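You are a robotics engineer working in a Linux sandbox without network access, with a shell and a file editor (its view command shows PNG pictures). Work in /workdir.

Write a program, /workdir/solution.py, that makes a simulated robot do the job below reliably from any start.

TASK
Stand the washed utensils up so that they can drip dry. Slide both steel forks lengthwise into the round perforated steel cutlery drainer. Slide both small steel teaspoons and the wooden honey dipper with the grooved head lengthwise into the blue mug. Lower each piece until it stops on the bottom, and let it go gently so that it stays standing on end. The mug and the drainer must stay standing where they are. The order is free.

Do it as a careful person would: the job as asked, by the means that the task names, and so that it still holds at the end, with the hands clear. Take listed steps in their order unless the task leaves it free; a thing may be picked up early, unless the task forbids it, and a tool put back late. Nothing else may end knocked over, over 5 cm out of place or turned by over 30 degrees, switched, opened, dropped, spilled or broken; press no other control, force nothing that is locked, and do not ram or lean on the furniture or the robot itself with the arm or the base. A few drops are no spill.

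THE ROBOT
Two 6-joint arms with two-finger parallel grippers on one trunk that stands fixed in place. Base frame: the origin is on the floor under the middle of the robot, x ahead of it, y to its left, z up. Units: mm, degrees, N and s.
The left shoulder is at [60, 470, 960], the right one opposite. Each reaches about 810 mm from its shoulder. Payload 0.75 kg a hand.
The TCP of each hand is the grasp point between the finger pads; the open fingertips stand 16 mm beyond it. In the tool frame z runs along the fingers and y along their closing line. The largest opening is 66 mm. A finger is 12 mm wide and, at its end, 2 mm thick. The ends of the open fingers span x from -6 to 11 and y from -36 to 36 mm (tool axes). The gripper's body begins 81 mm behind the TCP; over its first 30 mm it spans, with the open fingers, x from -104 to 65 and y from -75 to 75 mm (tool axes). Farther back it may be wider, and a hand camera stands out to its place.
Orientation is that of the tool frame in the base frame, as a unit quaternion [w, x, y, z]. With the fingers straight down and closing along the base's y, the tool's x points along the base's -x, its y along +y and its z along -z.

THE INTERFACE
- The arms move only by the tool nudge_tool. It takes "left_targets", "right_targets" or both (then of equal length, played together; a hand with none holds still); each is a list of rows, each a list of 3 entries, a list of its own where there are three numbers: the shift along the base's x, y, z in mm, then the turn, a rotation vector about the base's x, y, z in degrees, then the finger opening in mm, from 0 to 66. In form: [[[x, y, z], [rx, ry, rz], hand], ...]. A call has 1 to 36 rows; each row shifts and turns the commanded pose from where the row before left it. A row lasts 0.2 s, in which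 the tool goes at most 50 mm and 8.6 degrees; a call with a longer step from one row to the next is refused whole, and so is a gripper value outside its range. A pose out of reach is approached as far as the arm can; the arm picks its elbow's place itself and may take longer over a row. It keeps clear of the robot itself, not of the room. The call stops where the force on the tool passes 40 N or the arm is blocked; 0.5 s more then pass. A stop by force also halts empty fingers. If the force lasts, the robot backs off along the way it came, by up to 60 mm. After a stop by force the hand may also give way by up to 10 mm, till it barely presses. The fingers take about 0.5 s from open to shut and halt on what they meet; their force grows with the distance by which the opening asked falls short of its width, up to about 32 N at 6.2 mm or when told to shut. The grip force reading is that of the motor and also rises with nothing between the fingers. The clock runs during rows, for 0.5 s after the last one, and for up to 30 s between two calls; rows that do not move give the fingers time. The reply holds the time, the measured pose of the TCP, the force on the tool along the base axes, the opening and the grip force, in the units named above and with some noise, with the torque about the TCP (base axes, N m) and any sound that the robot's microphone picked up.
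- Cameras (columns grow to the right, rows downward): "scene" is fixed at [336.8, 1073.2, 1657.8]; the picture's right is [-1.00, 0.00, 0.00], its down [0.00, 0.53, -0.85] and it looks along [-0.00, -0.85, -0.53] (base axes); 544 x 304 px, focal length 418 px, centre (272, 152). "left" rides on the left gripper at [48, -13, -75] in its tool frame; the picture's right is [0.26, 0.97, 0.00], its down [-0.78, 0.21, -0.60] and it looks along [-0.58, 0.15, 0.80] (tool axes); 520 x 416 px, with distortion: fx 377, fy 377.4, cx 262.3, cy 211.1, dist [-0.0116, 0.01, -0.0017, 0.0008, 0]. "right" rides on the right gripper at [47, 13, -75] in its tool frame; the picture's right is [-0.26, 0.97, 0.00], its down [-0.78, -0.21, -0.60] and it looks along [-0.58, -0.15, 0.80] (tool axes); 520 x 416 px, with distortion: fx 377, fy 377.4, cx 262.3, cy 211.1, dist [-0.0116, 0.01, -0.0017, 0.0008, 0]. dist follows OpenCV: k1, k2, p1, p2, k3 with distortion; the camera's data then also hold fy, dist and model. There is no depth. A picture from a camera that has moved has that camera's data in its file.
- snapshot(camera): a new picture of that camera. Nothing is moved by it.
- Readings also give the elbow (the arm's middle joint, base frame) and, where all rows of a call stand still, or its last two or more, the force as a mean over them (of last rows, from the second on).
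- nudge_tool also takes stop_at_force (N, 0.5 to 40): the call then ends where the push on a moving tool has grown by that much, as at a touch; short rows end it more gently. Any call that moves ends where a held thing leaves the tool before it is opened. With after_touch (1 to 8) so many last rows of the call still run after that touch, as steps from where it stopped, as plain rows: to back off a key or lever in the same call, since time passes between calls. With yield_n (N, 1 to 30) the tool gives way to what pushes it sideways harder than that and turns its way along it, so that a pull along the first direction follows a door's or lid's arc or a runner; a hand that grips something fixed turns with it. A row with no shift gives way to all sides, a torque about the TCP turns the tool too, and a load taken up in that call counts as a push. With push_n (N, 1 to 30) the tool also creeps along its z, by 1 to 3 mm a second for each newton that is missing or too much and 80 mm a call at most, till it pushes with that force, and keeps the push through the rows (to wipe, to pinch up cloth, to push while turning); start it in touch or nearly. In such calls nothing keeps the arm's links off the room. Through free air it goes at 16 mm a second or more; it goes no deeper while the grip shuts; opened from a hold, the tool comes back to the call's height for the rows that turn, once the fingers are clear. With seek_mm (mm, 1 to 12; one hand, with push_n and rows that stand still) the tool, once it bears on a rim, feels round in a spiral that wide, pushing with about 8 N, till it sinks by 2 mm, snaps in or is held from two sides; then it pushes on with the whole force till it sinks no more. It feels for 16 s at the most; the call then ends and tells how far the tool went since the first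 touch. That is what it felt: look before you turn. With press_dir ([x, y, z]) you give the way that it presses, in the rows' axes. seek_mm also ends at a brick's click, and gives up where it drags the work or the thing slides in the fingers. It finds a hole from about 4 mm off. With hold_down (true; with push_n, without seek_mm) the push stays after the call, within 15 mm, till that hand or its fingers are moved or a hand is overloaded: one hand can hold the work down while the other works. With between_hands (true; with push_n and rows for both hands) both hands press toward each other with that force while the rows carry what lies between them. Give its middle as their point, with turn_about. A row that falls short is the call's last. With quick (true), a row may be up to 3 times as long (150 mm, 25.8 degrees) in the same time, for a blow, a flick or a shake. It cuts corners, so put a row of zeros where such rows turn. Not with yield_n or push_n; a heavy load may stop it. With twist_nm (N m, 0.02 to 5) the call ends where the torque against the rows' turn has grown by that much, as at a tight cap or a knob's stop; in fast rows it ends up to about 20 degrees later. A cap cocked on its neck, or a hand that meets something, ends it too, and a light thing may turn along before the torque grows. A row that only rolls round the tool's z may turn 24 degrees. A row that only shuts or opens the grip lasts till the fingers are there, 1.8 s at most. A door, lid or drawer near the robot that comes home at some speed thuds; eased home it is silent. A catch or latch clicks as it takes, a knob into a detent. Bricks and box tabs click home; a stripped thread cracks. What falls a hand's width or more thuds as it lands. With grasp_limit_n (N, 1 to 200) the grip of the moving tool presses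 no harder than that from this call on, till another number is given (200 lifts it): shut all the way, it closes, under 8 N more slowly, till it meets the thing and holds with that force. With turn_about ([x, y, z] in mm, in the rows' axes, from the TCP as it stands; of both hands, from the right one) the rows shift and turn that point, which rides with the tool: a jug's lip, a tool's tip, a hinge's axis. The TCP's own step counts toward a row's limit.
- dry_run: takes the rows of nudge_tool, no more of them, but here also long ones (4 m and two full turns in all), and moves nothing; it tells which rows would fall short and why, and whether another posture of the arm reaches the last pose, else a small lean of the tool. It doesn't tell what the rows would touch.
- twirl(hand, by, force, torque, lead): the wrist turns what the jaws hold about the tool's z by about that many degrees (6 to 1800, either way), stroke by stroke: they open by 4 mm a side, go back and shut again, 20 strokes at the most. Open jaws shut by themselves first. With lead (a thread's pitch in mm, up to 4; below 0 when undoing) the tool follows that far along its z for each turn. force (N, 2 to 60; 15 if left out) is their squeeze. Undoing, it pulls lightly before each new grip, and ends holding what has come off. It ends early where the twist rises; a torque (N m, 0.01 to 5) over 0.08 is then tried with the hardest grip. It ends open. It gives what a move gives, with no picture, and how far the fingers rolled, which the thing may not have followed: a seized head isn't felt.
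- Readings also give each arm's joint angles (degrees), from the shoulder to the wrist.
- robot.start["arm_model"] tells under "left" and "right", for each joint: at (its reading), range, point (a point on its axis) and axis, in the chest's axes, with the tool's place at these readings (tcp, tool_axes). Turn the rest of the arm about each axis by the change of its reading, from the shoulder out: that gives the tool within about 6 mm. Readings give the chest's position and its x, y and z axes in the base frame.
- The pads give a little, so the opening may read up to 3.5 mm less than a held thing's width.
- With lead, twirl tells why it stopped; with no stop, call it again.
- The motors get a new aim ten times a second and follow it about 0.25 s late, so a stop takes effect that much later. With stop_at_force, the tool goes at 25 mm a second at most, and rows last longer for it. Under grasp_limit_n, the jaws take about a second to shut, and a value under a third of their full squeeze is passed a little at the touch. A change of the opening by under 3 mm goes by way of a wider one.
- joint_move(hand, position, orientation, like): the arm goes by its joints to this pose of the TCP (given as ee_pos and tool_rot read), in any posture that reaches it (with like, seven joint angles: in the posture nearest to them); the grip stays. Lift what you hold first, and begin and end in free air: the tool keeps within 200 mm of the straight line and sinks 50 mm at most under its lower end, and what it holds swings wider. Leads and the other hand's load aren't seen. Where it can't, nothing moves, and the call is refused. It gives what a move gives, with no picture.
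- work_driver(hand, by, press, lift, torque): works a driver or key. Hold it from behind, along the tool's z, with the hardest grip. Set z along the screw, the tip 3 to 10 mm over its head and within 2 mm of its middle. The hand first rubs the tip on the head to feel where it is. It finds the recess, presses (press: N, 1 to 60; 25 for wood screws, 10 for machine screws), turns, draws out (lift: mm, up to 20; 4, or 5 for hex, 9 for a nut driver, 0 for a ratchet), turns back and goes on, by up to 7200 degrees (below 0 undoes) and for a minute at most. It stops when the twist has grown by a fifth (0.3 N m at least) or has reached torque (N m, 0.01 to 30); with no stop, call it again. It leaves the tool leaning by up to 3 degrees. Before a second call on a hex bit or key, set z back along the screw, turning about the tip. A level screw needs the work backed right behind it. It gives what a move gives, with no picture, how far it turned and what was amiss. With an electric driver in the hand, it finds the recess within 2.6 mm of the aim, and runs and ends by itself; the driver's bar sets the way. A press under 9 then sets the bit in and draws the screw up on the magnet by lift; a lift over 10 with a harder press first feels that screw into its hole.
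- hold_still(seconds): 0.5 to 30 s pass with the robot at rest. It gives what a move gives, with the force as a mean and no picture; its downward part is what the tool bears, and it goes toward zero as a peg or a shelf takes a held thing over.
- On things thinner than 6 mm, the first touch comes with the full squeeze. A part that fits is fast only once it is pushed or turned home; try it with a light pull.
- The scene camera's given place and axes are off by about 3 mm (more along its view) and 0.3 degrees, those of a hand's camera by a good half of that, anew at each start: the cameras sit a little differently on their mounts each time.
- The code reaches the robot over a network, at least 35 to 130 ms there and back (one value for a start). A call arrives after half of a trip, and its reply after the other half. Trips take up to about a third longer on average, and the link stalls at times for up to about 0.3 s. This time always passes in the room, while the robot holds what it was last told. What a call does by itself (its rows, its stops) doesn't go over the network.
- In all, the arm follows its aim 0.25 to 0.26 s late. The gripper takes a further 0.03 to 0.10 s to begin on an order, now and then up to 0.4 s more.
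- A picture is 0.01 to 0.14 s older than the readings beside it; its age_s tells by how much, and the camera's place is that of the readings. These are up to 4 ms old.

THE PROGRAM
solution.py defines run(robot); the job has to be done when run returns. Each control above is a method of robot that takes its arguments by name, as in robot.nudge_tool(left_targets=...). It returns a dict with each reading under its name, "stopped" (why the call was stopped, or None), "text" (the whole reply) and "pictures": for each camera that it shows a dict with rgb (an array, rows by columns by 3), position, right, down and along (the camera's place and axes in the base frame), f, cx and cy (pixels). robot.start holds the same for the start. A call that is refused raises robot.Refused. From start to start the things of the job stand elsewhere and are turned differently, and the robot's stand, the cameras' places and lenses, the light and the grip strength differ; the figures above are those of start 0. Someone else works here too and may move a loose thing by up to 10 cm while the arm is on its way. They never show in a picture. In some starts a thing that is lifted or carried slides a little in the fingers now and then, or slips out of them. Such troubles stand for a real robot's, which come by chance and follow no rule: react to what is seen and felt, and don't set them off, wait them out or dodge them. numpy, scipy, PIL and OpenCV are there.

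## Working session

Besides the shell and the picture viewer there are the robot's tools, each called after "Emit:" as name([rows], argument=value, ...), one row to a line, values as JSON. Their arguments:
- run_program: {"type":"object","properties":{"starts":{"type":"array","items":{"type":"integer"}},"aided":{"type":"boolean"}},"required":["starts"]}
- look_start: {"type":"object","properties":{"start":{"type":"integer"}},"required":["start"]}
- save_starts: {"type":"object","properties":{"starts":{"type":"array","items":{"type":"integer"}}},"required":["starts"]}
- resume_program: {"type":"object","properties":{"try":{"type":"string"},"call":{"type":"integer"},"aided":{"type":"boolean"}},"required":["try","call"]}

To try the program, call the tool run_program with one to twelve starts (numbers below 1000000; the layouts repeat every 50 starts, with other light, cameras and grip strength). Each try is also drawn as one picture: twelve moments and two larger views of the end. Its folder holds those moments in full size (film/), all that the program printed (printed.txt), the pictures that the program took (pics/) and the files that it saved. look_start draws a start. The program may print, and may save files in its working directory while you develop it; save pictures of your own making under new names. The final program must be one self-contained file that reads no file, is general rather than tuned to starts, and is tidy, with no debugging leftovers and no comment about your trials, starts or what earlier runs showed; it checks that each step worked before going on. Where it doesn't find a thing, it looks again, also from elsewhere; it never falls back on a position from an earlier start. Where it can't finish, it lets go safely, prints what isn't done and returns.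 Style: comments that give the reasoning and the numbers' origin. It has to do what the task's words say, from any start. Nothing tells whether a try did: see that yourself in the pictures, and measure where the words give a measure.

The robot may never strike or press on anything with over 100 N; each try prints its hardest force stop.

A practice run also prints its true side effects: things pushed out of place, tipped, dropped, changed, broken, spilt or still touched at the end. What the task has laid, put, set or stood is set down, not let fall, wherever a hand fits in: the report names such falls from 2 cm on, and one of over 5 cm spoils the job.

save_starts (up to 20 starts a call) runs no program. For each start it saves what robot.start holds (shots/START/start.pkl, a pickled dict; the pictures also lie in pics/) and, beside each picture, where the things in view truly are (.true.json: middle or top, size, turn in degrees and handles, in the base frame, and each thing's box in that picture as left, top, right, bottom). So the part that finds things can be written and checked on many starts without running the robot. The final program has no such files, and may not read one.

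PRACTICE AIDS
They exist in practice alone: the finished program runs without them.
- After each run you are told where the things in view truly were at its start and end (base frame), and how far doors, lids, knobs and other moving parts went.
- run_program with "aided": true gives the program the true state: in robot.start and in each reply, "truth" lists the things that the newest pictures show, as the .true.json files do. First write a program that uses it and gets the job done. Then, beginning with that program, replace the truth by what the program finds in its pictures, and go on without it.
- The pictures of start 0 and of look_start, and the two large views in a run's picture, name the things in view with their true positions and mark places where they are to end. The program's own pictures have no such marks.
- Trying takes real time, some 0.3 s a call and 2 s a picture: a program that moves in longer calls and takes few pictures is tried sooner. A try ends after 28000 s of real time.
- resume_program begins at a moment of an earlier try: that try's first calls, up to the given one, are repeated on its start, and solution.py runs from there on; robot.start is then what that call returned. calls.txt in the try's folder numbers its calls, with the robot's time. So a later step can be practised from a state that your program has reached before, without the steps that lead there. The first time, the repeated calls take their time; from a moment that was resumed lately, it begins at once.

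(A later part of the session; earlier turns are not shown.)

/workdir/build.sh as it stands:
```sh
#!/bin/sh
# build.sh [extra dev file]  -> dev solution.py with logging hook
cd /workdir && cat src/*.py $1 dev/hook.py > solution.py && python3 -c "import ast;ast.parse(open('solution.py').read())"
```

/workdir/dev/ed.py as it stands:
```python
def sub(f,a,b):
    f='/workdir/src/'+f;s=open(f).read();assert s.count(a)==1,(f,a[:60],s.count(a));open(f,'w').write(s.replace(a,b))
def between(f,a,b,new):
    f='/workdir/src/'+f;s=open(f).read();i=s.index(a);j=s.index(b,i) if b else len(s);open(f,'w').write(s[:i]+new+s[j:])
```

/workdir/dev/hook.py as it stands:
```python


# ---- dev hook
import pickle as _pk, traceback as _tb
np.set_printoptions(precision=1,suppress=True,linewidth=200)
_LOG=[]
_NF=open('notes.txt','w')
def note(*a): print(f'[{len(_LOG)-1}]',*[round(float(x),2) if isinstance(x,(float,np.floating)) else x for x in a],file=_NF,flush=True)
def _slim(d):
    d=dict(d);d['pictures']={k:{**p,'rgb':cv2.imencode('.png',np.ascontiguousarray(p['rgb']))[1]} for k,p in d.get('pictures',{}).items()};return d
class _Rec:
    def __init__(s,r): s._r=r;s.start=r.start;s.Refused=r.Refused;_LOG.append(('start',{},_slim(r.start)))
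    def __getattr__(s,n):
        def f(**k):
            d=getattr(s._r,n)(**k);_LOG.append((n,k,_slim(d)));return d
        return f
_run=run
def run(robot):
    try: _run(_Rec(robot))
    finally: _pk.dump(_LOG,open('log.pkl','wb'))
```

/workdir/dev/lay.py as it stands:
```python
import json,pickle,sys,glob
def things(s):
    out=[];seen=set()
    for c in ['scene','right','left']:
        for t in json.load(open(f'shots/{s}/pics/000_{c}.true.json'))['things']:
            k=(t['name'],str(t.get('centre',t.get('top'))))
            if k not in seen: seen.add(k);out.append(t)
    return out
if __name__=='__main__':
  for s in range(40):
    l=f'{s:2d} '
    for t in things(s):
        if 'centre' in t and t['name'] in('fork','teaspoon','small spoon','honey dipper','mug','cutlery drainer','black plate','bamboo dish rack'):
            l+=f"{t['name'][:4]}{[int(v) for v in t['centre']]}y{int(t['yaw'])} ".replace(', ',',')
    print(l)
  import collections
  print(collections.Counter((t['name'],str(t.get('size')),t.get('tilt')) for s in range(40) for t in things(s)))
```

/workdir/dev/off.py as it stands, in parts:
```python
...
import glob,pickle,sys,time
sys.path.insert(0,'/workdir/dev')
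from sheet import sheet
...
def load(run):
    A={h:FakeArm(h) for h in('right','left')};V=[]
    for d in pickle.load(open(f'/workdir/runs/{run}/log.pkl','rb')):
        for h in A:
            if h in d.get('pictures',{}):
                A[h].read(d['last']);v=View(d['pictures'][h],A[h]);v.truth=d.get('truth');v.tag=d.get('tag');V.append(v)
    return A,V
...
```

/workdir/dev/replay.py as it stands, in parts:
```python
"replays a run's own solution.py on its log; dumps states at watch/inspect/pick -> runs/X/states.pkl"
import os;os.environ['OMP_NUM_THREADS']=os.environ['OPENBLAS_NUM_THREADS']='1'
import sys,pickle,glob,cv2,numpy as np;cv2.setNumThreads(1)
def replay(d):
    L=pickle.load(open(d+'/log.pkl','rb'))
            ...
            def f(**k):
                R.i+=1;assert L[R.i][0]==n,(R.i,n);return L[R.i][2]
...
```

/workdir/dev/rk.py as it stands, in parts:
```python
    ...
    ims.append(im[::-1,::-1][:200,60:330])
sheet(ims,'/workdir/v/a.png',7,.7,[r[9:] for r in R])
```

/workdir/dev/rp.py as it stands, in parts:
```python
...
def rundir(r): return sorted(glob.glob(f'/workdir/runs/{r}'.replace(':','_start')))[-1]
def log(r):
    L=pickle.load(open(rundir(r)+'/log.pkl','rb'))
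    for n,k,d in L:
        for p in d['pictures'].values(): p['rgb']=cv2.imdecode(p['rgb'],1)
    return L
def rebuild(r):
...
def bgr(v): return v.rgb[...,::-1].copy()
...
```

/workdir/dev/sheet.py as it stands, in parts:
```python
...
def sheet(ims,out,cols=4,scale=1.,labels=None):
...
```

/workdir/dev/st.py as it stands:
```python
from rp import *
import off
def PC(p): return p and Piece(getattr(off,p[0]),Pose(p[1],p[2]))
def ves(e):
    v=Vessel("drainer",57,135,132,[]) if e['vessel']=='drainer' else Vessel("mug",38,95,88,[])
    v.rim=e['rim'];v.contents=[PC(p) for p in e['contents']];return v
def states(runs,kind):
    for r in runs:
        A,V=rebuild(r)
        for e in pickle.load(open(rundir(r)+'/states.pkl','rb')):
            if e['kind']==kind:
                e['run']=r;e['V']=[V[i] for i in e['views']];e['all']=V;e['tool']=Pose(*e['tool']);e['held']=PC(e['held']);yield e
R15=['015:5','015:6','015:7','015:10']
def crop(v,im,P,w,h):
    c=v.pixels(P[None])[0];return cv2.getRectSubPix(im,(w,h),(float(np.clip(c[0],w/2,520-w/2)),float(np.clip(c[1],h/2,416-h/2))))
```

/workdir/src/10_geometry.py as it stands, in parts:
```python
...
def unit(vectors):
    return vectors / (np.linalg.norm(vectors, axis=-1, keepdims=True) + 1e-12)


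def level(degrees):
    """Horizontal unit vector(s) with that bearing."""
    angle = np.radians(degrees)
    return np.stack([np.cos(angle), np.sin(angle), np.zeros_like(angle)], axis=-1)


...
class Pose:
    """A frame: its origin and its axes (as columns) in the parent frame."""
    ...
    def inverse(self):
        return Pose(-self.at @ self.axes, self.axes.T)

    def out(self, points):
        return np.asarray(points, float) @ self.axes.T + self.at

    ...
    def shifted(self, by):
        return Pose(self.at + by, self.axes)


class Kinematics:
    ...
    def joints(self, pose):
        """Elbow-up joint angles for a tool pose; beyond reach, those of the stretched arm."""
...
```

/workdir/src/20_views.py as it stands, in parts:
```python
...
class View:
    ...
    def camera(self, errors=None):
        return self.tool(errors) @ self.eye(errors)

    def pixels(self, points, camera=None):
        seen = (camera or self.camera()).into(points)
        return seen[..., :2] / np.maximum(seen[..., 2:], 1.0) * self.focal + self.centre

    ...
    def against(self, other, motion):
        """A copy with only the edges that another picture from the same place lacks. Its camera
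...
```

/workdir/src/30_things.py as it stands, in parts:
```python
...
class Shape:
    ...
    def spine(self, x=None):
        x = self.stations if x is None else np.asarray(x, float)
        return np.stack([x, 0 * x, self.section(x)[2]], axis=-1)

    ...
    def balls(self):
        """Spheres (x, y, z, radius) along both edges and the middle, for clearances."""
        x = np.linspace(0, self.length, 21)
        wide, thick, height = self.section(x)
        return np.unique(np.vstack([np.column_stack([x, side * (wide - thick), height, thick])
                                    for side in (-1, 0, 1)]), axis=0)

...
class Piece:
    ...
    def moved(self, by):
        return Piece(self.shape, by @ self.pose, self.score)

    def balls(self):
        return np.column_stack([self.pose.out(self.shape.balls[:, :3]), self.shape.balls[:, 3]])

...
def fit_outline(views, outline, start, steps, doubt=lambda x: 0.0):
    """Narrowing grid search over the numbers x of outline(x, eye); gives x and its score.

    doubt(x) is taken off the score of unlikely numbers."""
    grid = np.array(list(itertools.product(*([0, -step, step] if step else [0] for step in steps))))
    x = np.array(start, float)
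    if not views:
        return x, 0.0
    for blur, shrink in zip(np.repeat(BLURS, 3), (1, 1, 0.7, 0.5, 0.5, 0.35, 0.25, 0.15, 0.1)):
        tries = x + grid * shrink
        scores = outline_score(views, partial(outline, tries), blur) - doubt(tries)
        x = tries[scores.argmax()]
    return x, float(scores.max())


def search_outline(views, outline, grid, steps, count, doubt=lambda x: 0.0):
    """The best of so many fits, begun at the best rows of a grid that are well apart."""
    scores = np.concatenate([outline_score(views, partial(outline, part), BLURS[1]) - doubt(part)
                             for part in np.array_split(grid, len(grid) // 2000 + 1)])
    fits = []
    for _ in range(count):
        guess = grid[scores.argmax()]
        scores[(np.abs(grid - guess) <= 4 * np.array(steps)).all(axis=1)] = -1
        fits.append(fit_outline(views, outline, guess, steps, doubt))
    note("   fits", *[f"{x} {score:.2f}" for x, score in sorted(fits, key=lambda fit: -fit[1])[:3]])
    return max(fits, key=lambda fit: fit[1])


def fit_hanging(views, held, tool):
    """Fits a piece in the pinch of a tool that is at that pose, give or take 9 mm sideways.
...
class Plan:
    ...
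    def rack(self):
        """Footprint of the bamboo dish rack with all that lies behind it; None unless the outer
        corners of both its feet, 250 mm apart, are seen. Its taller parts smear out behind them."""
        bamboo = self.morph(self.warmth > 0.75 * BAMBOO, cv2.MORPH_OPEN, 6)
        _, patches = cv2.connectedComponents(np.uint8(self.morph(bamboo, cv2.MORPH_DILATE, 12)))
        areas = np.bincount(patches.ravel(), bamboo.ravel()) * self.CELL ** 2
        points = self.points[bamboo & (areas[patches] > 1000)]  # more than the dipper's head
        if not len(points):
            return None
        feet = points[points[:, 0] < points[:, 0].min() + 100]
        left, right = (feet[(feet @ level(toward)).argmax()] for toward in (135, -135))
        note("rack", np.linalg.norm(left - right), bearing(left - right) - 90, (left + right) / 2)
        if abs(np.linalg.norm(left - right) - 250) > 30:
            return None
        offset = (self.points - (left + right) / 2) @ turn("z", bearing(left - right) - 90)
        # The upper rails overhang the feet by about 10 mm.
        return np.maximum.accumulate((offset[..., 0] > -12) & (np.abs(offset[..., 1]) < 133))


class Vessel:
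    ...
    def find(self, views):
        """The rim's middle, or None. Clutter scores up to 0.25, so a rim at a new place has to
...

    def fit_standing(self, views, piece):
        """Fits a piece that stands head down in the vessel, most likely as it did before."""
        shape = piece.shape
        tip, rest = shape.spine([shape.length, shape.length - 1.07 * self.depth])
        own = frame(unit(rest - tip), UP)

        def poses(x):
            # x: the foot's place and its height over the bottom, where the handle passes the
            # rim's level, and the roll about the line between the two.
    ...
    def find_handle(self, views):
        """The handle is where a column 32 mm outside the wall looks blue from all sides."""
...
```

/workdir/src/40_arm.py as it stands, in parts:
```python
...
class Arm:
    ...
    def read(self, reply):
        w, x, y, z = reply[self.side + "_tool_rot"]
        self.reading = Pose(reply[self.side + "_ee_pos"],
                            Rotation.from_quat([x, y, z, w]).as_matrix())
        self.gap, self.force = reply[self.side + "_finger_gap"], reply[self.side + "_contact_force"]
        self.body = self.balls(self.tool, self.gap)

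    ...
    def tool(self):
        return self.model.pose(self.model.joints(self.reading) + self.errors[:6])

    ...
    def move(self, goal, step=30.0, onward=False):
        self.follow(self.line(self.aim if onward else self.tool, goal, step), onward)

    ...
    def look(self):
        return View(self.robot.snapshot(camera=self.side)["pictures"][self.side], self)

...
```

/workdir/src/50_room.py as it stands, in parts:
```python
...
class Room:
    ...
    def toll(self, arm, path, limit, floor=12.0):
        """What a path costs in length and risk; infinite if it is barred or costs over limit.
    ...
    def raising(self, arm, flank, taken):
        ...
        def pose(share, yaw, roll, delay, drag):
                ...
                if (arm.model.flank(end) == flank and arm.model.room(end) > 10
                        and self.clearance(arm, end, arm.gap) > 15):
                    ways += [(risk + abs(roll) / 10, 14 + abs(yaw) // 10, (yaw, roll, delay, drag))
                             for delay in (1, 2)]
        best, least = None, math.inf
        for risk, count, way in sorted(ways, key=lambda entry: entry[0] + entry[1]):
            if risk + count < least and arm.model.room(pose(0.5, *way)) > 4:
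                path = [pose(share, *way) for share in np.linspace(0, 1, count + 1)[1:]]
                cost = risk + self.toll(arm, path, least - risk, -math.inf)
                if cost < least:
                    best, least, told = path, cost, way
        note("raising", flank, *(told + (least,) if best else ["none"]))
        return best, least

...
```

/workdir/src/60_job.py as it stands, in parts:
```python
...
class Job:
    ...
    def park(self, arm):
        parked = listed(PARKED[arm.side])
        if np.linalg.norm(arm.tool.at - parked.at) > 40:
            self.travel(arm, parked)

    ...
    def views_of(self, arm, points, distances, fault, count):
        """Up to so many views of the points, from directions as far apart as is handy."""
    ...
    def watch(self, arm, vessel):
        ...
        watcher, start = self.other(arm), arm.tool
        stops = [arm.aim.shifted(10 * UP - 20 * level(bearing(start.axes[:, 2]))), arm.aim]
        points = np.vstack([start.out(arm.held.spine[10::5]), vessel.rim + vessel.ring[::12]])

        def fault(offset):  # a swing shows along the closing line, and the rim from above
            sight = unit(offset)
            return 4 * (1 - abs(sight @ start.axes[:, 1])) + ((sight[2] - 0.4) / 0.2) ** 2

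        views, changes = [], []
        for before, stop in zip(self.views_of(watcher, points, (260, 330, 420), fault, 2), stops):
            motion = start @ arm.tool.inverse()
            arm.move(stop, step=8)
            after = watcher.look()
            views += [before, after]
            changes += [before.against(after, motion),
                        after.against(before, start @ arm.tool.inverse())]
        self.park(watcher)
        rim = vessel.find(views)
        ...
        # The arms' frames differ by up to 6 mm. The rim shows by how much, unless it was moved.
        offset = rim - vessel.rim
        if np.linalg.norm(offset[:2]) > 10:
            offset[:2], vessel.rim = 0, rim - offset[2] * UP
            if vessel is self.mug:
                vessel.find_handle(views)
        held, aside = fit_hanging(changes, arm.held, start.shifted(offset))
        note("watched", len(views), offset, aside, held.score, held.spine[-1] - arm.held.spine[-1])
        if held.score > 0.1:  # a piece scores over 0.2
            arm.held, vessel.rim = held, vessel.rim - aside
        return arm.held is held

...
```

```bash
cd /workdir/dev; cat > /tmp/e.py <<'E'
import sys;sys.path.insert(0,'/workdir/dev')
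from ed import *
sub('30_things.py','250 mm apart','240 mm apart')
sub('30_things.py','- 250) > 30','- 240) > 30')
sub('50_room.py','''                cost = risk + self.toll(arm, path, least - risk, -math.inf)
''','''                risk += sum(2 * max(0, 12 - cdist(held.moved(step).balls()[:, :3], taken).min())
                            for step in path)
                cost = risk + self.toll(arm, path, least - risk, -math.inf)
''')
E
python3 /tmp/e.py; cat > w4.py <<'E'
"error of piece-relative-to-rim before/after the watch (needs replay.py states)"
from st import *
H={'FORK':('fork',11),'DEEP_SPOON':('teaspoon',7),'FLAT_SPOON':('small spoon',2),'DIPPER':('honey dipper',9)}
R=[r[14:-11] for a in sys.argv[1:] for r in sorted(glob.glob('/workdir/runs/'+a+'*/states.pkl'))];O=[]
for r in R:
    L=pickle.load(open(rundir(r)+'/log.pkl','rb'))
    for e in pickle.load(open(rundir(r)+'/states.pkl','rb')):
        if e['kind']!='watch' or 'held1' not in e or not e['views']: continue
        nm,z=H[e['held'][0]];i=e['views'][0];T=Pose(*e['tool']);h0,h1=PC(e['held']),PC(e['held1'])
        U=L[i][2]['truth'];t=max([t for t in U if t['name']==nm],key=lambda t:t['centre'][2]);U=U+L[e['views'][-1]][2]['truth']
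        m=[t for t in U if 'centre' in t and t['name']==('mug' if e['vessel']=='mug' else 'cutlery drainer')][0]
        tr=np.r_[m['centre'][:2],995]-18.5*level(m['yaw']) if e['vessel']=='mug' else np.r_[m['centre'][:2],1035]
        c=[h0.shape.length/2,0,z];true=t['centre']-tr
        b=T.out(h0.pose.out(c))-e['rim0']-true;s=T.out(h1.pose.out(c))-e['rim']-true
        O.append((r[:3]+':'+r[9:],e['call'],nm,e['side'],b,s,e['rim0']-tr,e['rim0']-e['rim']))
for nm in [h[0] for h in H.values()]:
    Q=[o for o in O if o[2]==nm];b,s,r0=(np.array([o[k] for o in Q]) for k in(4,5,6));f=lambda x:'%.1f/%.1f'%(np.sqrt((x[:,:2]**2).sum(1).mean()),np.hypot(*x.T[:2]).max())
    print(nm,len(Q),'rms/max blind',f(b),'seen',f(s),'half',f((b+s)/2),'rim',f(r0),'z blind',b[:,2].mean().round(1),b[:,2].std().round(1),'seen',s[:,2].mean().round(1),s[:,2].std().round(1))
for o in sorted(O,key=lambda o:-max(np.hypot(*o[4][:2]),np.hypot(*o[5][:2])))[:12]: print(*o)
E
sleep 420; cat /tmp/r1.txt /tmp/r2.txt; ls ../runs/01[79]*/states.pkl | wc -l
```

```text
9
```

```bash
cd /workdir/dev; while pgrep -f replay.py >/dev/null; do sleep 5; done; cat /tmp/r1.txt /tmp/r2.txt; python3 w4.py 017 019
```

```text
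Traceback (most recent call last):
  File "/workdir/dev/w4.py", line 11, in <module>
    m=[t for t in U if 'centre' in t and t['name']==('mug' if e['vessel']=='mug' else 'cutlery drainer')][0]
      ~~~~~~~~~~~~~~~~~~~~~~~~~~~~~~~~~~~~~~~~~~~~~~~~~~~~~~~~~~~~~~~~~~~~~~~~~~~~~~~~~~~~~~~~~~~~~~~~~~~^^^
IndexError: list index out of range
```

```bash
cd /workdir/dev; sed -i "s/U=U+L\[e\['views'\]\[-1\]\]\[2\]\['truth'\]/U=[u for l in L[i::-1] for u in l[2].get('truth') or []]/" w4.py; python3 w4.py 017 019
```

```text
fork 30 rms/max blind 4.1/10.4 seen 3.2/8.1 half 3.0/6.6 rim 6.1/11.6 z blind -1.1 2.6 seen -0.3 2.4
teaspoon 12 rms/max blind 4.7/13.7 seen 2.2/4.1 half 2.6/6.4 rim 4.9/8.2 z blind -4.9 2.1 seen -2.7 1.1
small spoon 15 rms/max blind 1.7/3.3 seen 2.5/3.6 half 1.6/2.5 rim 4.8/8.2 z blind -3.4 2.5 seen -2.3 1.9
honey dipper 15 rms/max blind 4.7/12.2 seen 5.4/12.3 half 4.3/10.0 rim 5.3/10.3 z blind -3.3 3.8 seen -1.5 2.0
017:12 223 teaspoon left [-13.5   2.2  -3.8] [ 1.   0.4 -2.9] [ 6.7 -1.2  0.9] [4.1 1.9 0. ]
019:20 408 honey dipper right [ 7.8 -2.7 -4.6] [ 8.6 -8.8 -5.4] [-5.9  8.4  1.2] [ 1.7 -1.5  0. ]
017:14 286 honey dipper right [-9.9 -7.1 -2. ] [-0.2 -4.  -2.5] [ 2.9 -2.1  2.1] [4.3 0.1 0. ]
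019:20 388 honey dipper right [ 2.9  2.1 -2.6] [ 8.1 -8.2 -4. ] [-0.3  1.2  1.2] [ 5.6 -7.3  0. ]
019:19 403 fork right [-4.9 -9.2 -6.5] [-1.3 -2.5 -5.6] [-0.8 -3.4 -4. ] [-0.1  2.2  0. ]
017:14 115 fork right [-2.1 -9.  -6.3] [-0.6  0.4  0.6] [ 2.4 -1.3 -0.8] [-0.3  5.7  0. ]
019:23 86 fork right [-0.5  1.9 -1.6] [-6.8  4.4 -1.2] [-3.  -3.9 -5.3] [-5.7  3.1  0. ]
019:18 58 fork right [ 3.1  6.7 -4.8] [-4.   3.1 -1.6] [ -2.8 -11.1  -5.1] [-2.3  1.7  0. ]
017:12 302 honey dipper right [ 2.8  1.4 -2.4] [ 6.3 -2.5 -3.6] [ 6.4 -0.6 -0.2] [ 3.5 -2.6  0. ]
019:18 322 honey dipper right [-6.2  0.7  5. ] [-0.9  1.4 -0.8] [-1.1 -8.4  4.6] [0.8 0.2 0. ]
017:33 366 teaspoon left [-3.5 -4.8 -2.4] [-0.4 -1.5 -1.9] [ 3.5  6.6 -0.9] [3.  2.9 0. ]
019:6 108 fork right [-1.6 -5.6 -2.2] [ 1.4 -1.6 -1. ] [ 5.2  2.1 -5.6] [2.5 0.2 0. ]
```

```bash
cd /workdir/dev; cat > w5.py <<'E'
"draw watcher rim fits: w5.py RUN call RUN call .."
from st import *
IM=[]
for r,c in zip(sys.argv[1::2],sys.argv[2::2]):
    for e in states([r],'watch'):
        if e['call']!=int(c): continue
        v=ves(e);v.rim=e['rim0'];W=e['V'];rim=v.find(W);print(rim-v.rim,[(w.camera().at-rim).round() for w in W[::2]])
        for w in W[::2]:
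            im=cv2.resize(bgr(w),None,fx=2,fy=2,interpolation=cv2.INTER_CUBIC);p=w.pixels(rim[None])[0]*2
            IM.append(cv2.getRectSubPix(im,(300,300),(p[0],p[1]-30)))
            for q in w.pixels(rim+v.ring)*2+.5: cv2.circle(im,np.int32(q),1,(0,255,0),-1)
            IM.append(cv2.getRectSubPix(im,(300,300),(p[0],p[1]-30)))
sheet(IM,'/workdir/v/a.png',4,1)
E
python3 w5.py 019:20 388 019:23 86 017:12 302
```

```text
   fits [334.2 -82.7 999.5] 0.35 [338.7 -86.3 995.3] 0.31 [456.    8.5 988. ] 0.15
[-6.1  2.7  3.3] [array([-237.,   86.,  176.]), array([-149.,  201.,  189.])]
   fits [ 530.2 -192.9 1034.1] 0.55 [ 530.  -192.8 1034.2] 0.55 [ 535.3 -196.  1027.9] 0.43
[1.2 1.  4.4] [array([-306.,  107.,  164.]), array([-211.,   77.,  218.])]
   fits [355.7 -68.9 997.5] 0.57 [357.  -69.4 996.8] 0.56 [361.3 -70.9 993.6] 0.54
[-4.1 -0.4  2.7] [array([-246.,   81.,  178.]), array([-166.,  194.,  189.])]
```

View /workdir/v/a.png

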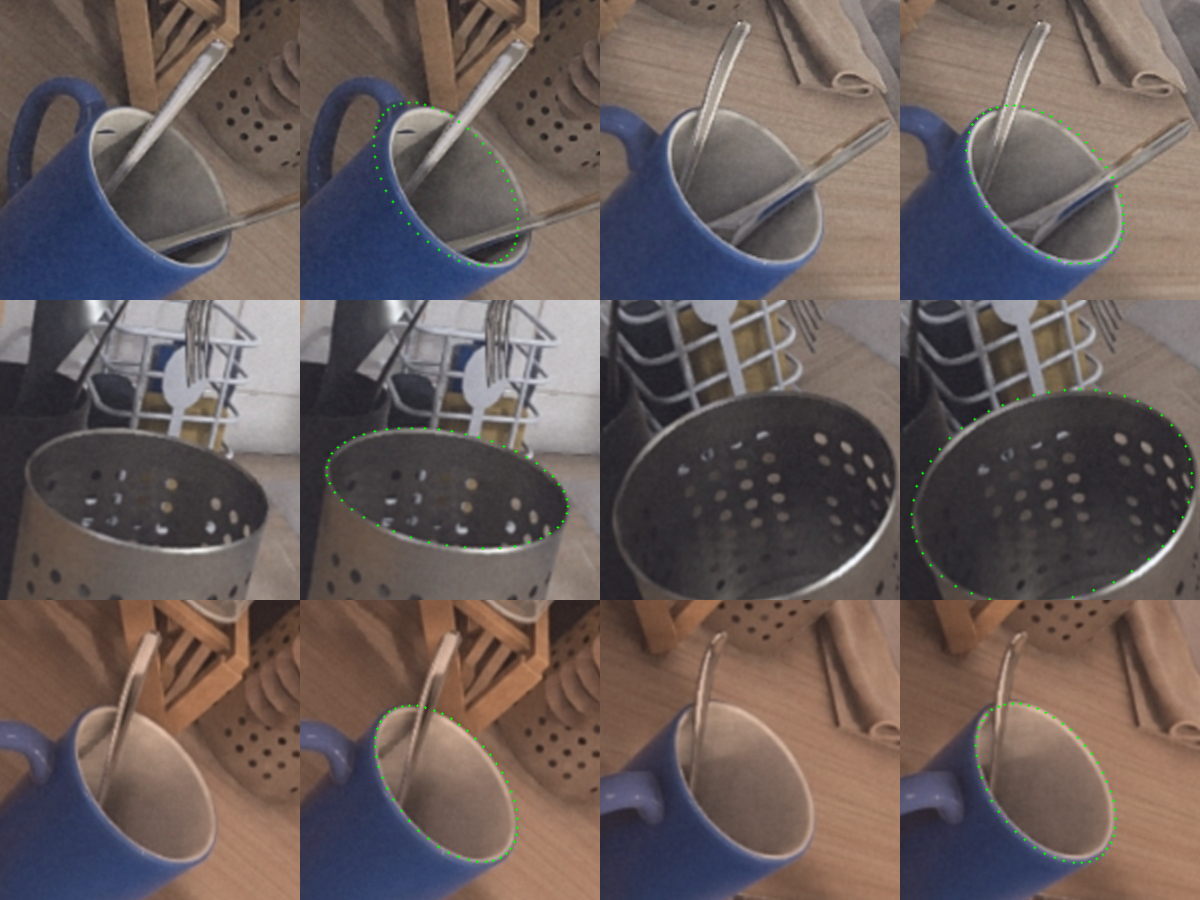

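```bash
cd /workdir/dev; cat > /tmp/e.py <<'E'
import sys;sys.path.insert(0,'/workdir/dev')
from ed import *
between('60_job.py','        views, changes = [], []\n','        if held.score > 0.1:','''        pairs, tools = [], [start]
        for before, stop in zip(self.views_of(watcher, points, (260, 330, 420), fault, 2), stops):
            arm.move(stop, step=8)
            pairs.append([before, watcher.look()])
            tools.append(arm.tool)
        self.park(watcher)
        rim = vessel.find(sum(pairs, []))
        if rim is not None and np.linalg.norm((rim - vessel.rim)[:2]) > 10:  # it has been moved
            vessel.rim = np.append(rim[:2], vessel.rim[2])
            if vessel is self.mug:
                vessel.find_handle(sum(pairs, []))
        held, aside = fit_hanging(list(vessel.changes(pairs, tools)), arm.held, start)
        note("watched", len(pairs), aside, held.score, held.spine[-1] - arm.held.spine[-1])
''')
sub('30_things.py','''    def fit_standing(self''','''    def changes(self, pairs, tools):
        """Views of what moved with a hand that went from each of those poses to the next between
        a pair of pictures. Each camera is up to 6 mm off; it is put right by the rim it shows."""
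        for pair, poses in zip(pairs, zip(tools, tools[1:])):
            rim = self.find(pair)
            if rim is not None:
                sight = unit(rim - pair[0].camera().at)
                across = np.cross(sight, np.cross(self.rim - rim, sight))
                for view, other, pose in zip(pair, pair[::-1], poses):
                    yield view.against(other, (tools[0] @ pose.inverse()).shifted(across))

    def fit_standing(self''')
sub('30_things.py','''    """The best of so many fits, begun at the best rows of a grid that are well apart."""
''','''    """The best of so many fits, begun at the best rows of a grid that are well apart."""
    if not views:
        return grid[0], 0.0
''')
sub('30_things.py','''        if not views:
            return None
        known''','''        known''')
E
python3 /tmp/e.py; python3 - <<'E'
s=open('/workdir/dev/w4.py').read()
s=s.replace("from st import *","import os;os.environ['OMP_NUM_THREADS']=os.environ['OPENBLAS_NUM_THREADS']='1'\nfrom st import *\noff.note=lambda*a:0;cv2.setNumThreads(1)")
s=s.replace("for r in R:\n","def one(r):\n    O=[];A,V=rebuild(r)\n    def tool(h,i):\n        while L[i][0]=='snapshot': i-=1\n        a=A[h];a.read(L[i][2]);return a.model.pose(a.model.joints(a.reading)+a.errors[:6])\n")
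s=s.replace("        c=[h0.shape","        v=ves(e);v.rim=e['rim0'];I=e['views'];h1,aside=fit_hanging(list(v.changes([[V[a],V[b]] for a,b in zip(I[::2],I[1::2])],[T]+[tool(e['side'],j) for j in I[1::2]])),h0,T);e['rim']=v.rim-aside\n        c=[h0.shape")
s=s.replace("e['rim0']-e['rim']))\n","e['rim0']-e['rim'],round(h1.score,2)))\n    return O\nimport multiprocessing as mp\nO=sum(mp.Pool(2).map(one,R,1),[]);print('scores',np.percentile([o[-1]*100 for o in O],[0,10,50]))\n")
open('/workdir/dev/w6.py','w').write(s)
E
time python3 w6.py 017 019
```

```text
scores [13. 28. 34.]
fork 30 rms/max blind 4.1/10.4 seen 3.1/7.7 half 2.9/6.3 rim 6.1/11.6 z blind -1.1 2.6 seen -0.4 2.2
teaspoon 12 rms/max blind 4.7/13.7 seen 2.0/3.3 half 2.6/6.1 rim 4.9/8.2 z blind -4.9 2.1 seen -1.9 1.5
small spoon 15 rms/max blind 1.7/3.3 seen 2.6/5.8 half 1.6/3.4 rim 4.8/8.2 z blind -3.4 2.5 seen -1.2 2.9
honey dipper 15 rms/max blind 4.7/12.2 seen 2.9/5.1 half 3.1/6.5 rim 5.3/10.3 z blind -3.3 3.8 seen -0.6 1.7
017:12 223 teaspoon left [-13.5   2.2  -3.8] [ 1.4 -0.9 -1.9] [ 6.7 -1.2  0.9] [4.5 0.6 0. ] 0.35
017:14 286 honey dipper right [-9.9 -7.1 -2. ] [ 0.1  0.3 -1.2] [ 2.9 -2.1  2.1] [4.5 4.3 0. ] 0.34
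019:19 403 fork right [-4.9 -9.2 -6.5] [ 1.4 -2.9 -3.3] [-0.8 -3.4 -4. ] [3.5 1.9 0. ] 0.22
017:14 115 fork right [-2.1 -9.  -6.3] [-2.8  1.2  1. ] [ 2.4 -1.3 -0.8] [-2.5  6.9  0. ] 0.3
019:20 408 honey dipper right [ 7.8 -2.7 -4.6] [ 4.2 -1.9 -5.3] [-5.9  8.4  1.2] [-2.6  5.3  0. ] 0.38
019:21 437 fork right [-1.  -0.4 -1.2] [ 6.8 -3.6 -3.4] [ 2.7  6.1 -5.2] [ 4.3 -3.5  0. ] 0.19
019:18 58 fork right [ 3.1  6.7 -4.8] [-1.5  2.2 -2.5] [ -2.8 -11.1  -5.1] [-0.1  0.4  0. ] 0.36
019:18 322 honey dipper right [-6.2  0.7  5. ] [-0.1  1.9 -0.7] [-1.1 -8.4  4.6] [1.6 0.8 0. ] 0.58
017:33 366 teaspoon left [-3.5 -4.8 -2.4] [-2.5 -0.4  1.1] [ 3.5  6.6 -0.9] [0.1 3.3 0. ] 0.38
019:6 108 fork right [-1.6 -5.6 -2.2] [ 0.9 -1.8 -0.6] [ 5.2  2.1 -5.6] [2.1 0.2 0. ] 0.41
019:24 293 small spoon left [-0.2  1.6 -1.3] [-5.4  2.2  8.1] [ 3.8 -7.3  2.1] [-2.6  0.   0. ] 0.25
017:10 60 fork right [-4.7 -3.1 -4.2] [-0.7 -3.9  2.1] [-1.1  5.1 -3.9] [ 0.8 -3.5  0. ] 0.3
real	1m48.357s
user	3m14.313s
sys	0m13.414s
```

```bash
cd /workdir/dev; cat > w7.py <<'E'
import os;os.environ['OMP_NUM_THREADS']=os.environ['OPENBLAS_NUM_THREADS']='1'
from st import *
NN=[];off.note=lambda*a:NN.append(a);cv2.setNumThreads(1)
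R=[r[14:-11] for a in sys.argv[1:] for r in sorted(glob.glob('/workdir/runs/'+a+'*/states.pkl'))]
def one(r):
    O=[]
    for e in states([r],'watch'):
        v=ves(e);v.rim=e['rim0'];W=e['V']
        for k in range(0,len(W),2):
            rim=v.find(W[k:k+2])
            if rim is None: O.append((99,r,e['call'],k,NN[-1][1]));continue
            s=unit(rim-W[k].camera().at);a=np.cross(s,np.cross(v.rim-rim,s));O.append((round(np.linalg.norm(a),1),r,e['call'],k,round((rim-v.rim)@s),NN[-1][1][-4:]))
    return O
import multiprocessing as mp
O=sum(mp.Pool(2).map(one,R,1),[])
for o in sorted(O,reverse=True)[:6]+[o for o in O if o[2] in(293,437)]+sorted(O,key=lambda o:o[-1][-4:])[:3]: print(*o)
E
python3 w7.py 017 019; sed -i 's/^for o in sorted(O,key=.*/for o in sorted(O,key=lambda o:-np.linalg.norm(o[5]))[:6]+sorted(O,key=lambda o:o[-1])[:4]: print(*o)/' w6.py; python3 w6.py 017 019 | tail -10
```

```text
99 019_start21 61 0 [ 611.9 -225.3 1029.8] 0.16
99 019_start19 120 2 [ 605.7 -236.3 1034.5] 0.11
11.0 019_start20 408 0 0 0.52
6.5 019_start17 342 0 -1 0.45
6.4 019_start24 135 0 3 0.53
6.0 019_start24 135 2 8 0.51
4.2 019_start21 437 0 8 0.21
2.7 019_start21 437 2 1 0.41
1.0 019_start24 293 0 -7 0.60
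1.2 019_start24 293 2 -7 0.59
0.7 019_start6 293 0 -6 0.54
1.0 019_start6 293 2 -7 0.56
99 019_start19 120 2 [ 605.7 -236.3 1034.5] 0.11
99 019_start21 61 0 [ 611.9 -225.3 1029.8] 0.16
4.2 019_start21 437 0 8 0.21
019:24 293 small spoon left [-0.2  1.6 -1.3] [-5.4  2.2  8.1] [ 3.8 -7.3  2.1] [-2.6  0.   0. ] 0.25
019:21 437 fork right [-1.  -0.4 -1.2] [ 6.8 -3.6 -3.4] [ 2.7  6.1 -5.2] [ 4.3 -3.5  0. ] 0.19
019:20 408 honey dipper right [ 7.8 -2.7 -4.6] [ 4.2 -1.9 -5.3] [-5.9  8.4  1.2] [-2.6  5.3  0. ] 0.38
017:47 61 fork right [ 0.   2.5 -1.3] [ 3.5 -2.7  4.2] [ 0.8  2.2 -5.1] [ 4.6 -2.9  0. ] 0.28
017:10 172 small spoon left [ 0.2 -0.1 -6. ] [-0.8  4.7 -3.3] [-1.   2.6  4.6] [-0.9  4.9  0. ] 0.32
017:12 302 honey dipper right [ 2.8  1.4 -2.4] [ 4.7 -2.  -2.1] [ 6.4 -0.6 -0.2] [ 2.2 -2.1  0. ] 0.41
019:21 112 fork right [ 0.4 -0.1 -0.5] [ 0.9  0.1 -0.5] [ 2.5  6.  -4.6] [2.  0.2 0. ] 0.13
019:21 437 fork right [-1.  -0.4 -1.2] [ 6.8 -3.6 -3.4] [ 2.7  6.1 -5.2] [ 4.3 -3.5  0. ] 0.19
019:19 403 fork right [-4.9 -9.2 -6.5] [ 1.4 -2.9 -3.3] [-0.8 -3.4 -4. ] [3.5 1.9 0. ] 0.22
019:23 271 small spoon left [-0.1  1.  -5.5] [ 2.   1.5 -2.7] [-3.5 -3.8  3.6] [2.3 1.7 0. ] 0.24
```

```bash
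cd /workdir; ./build.sh; python3 dev/fake.py 20 22
```

```text
20 spot [ 39 113   0] 3
```

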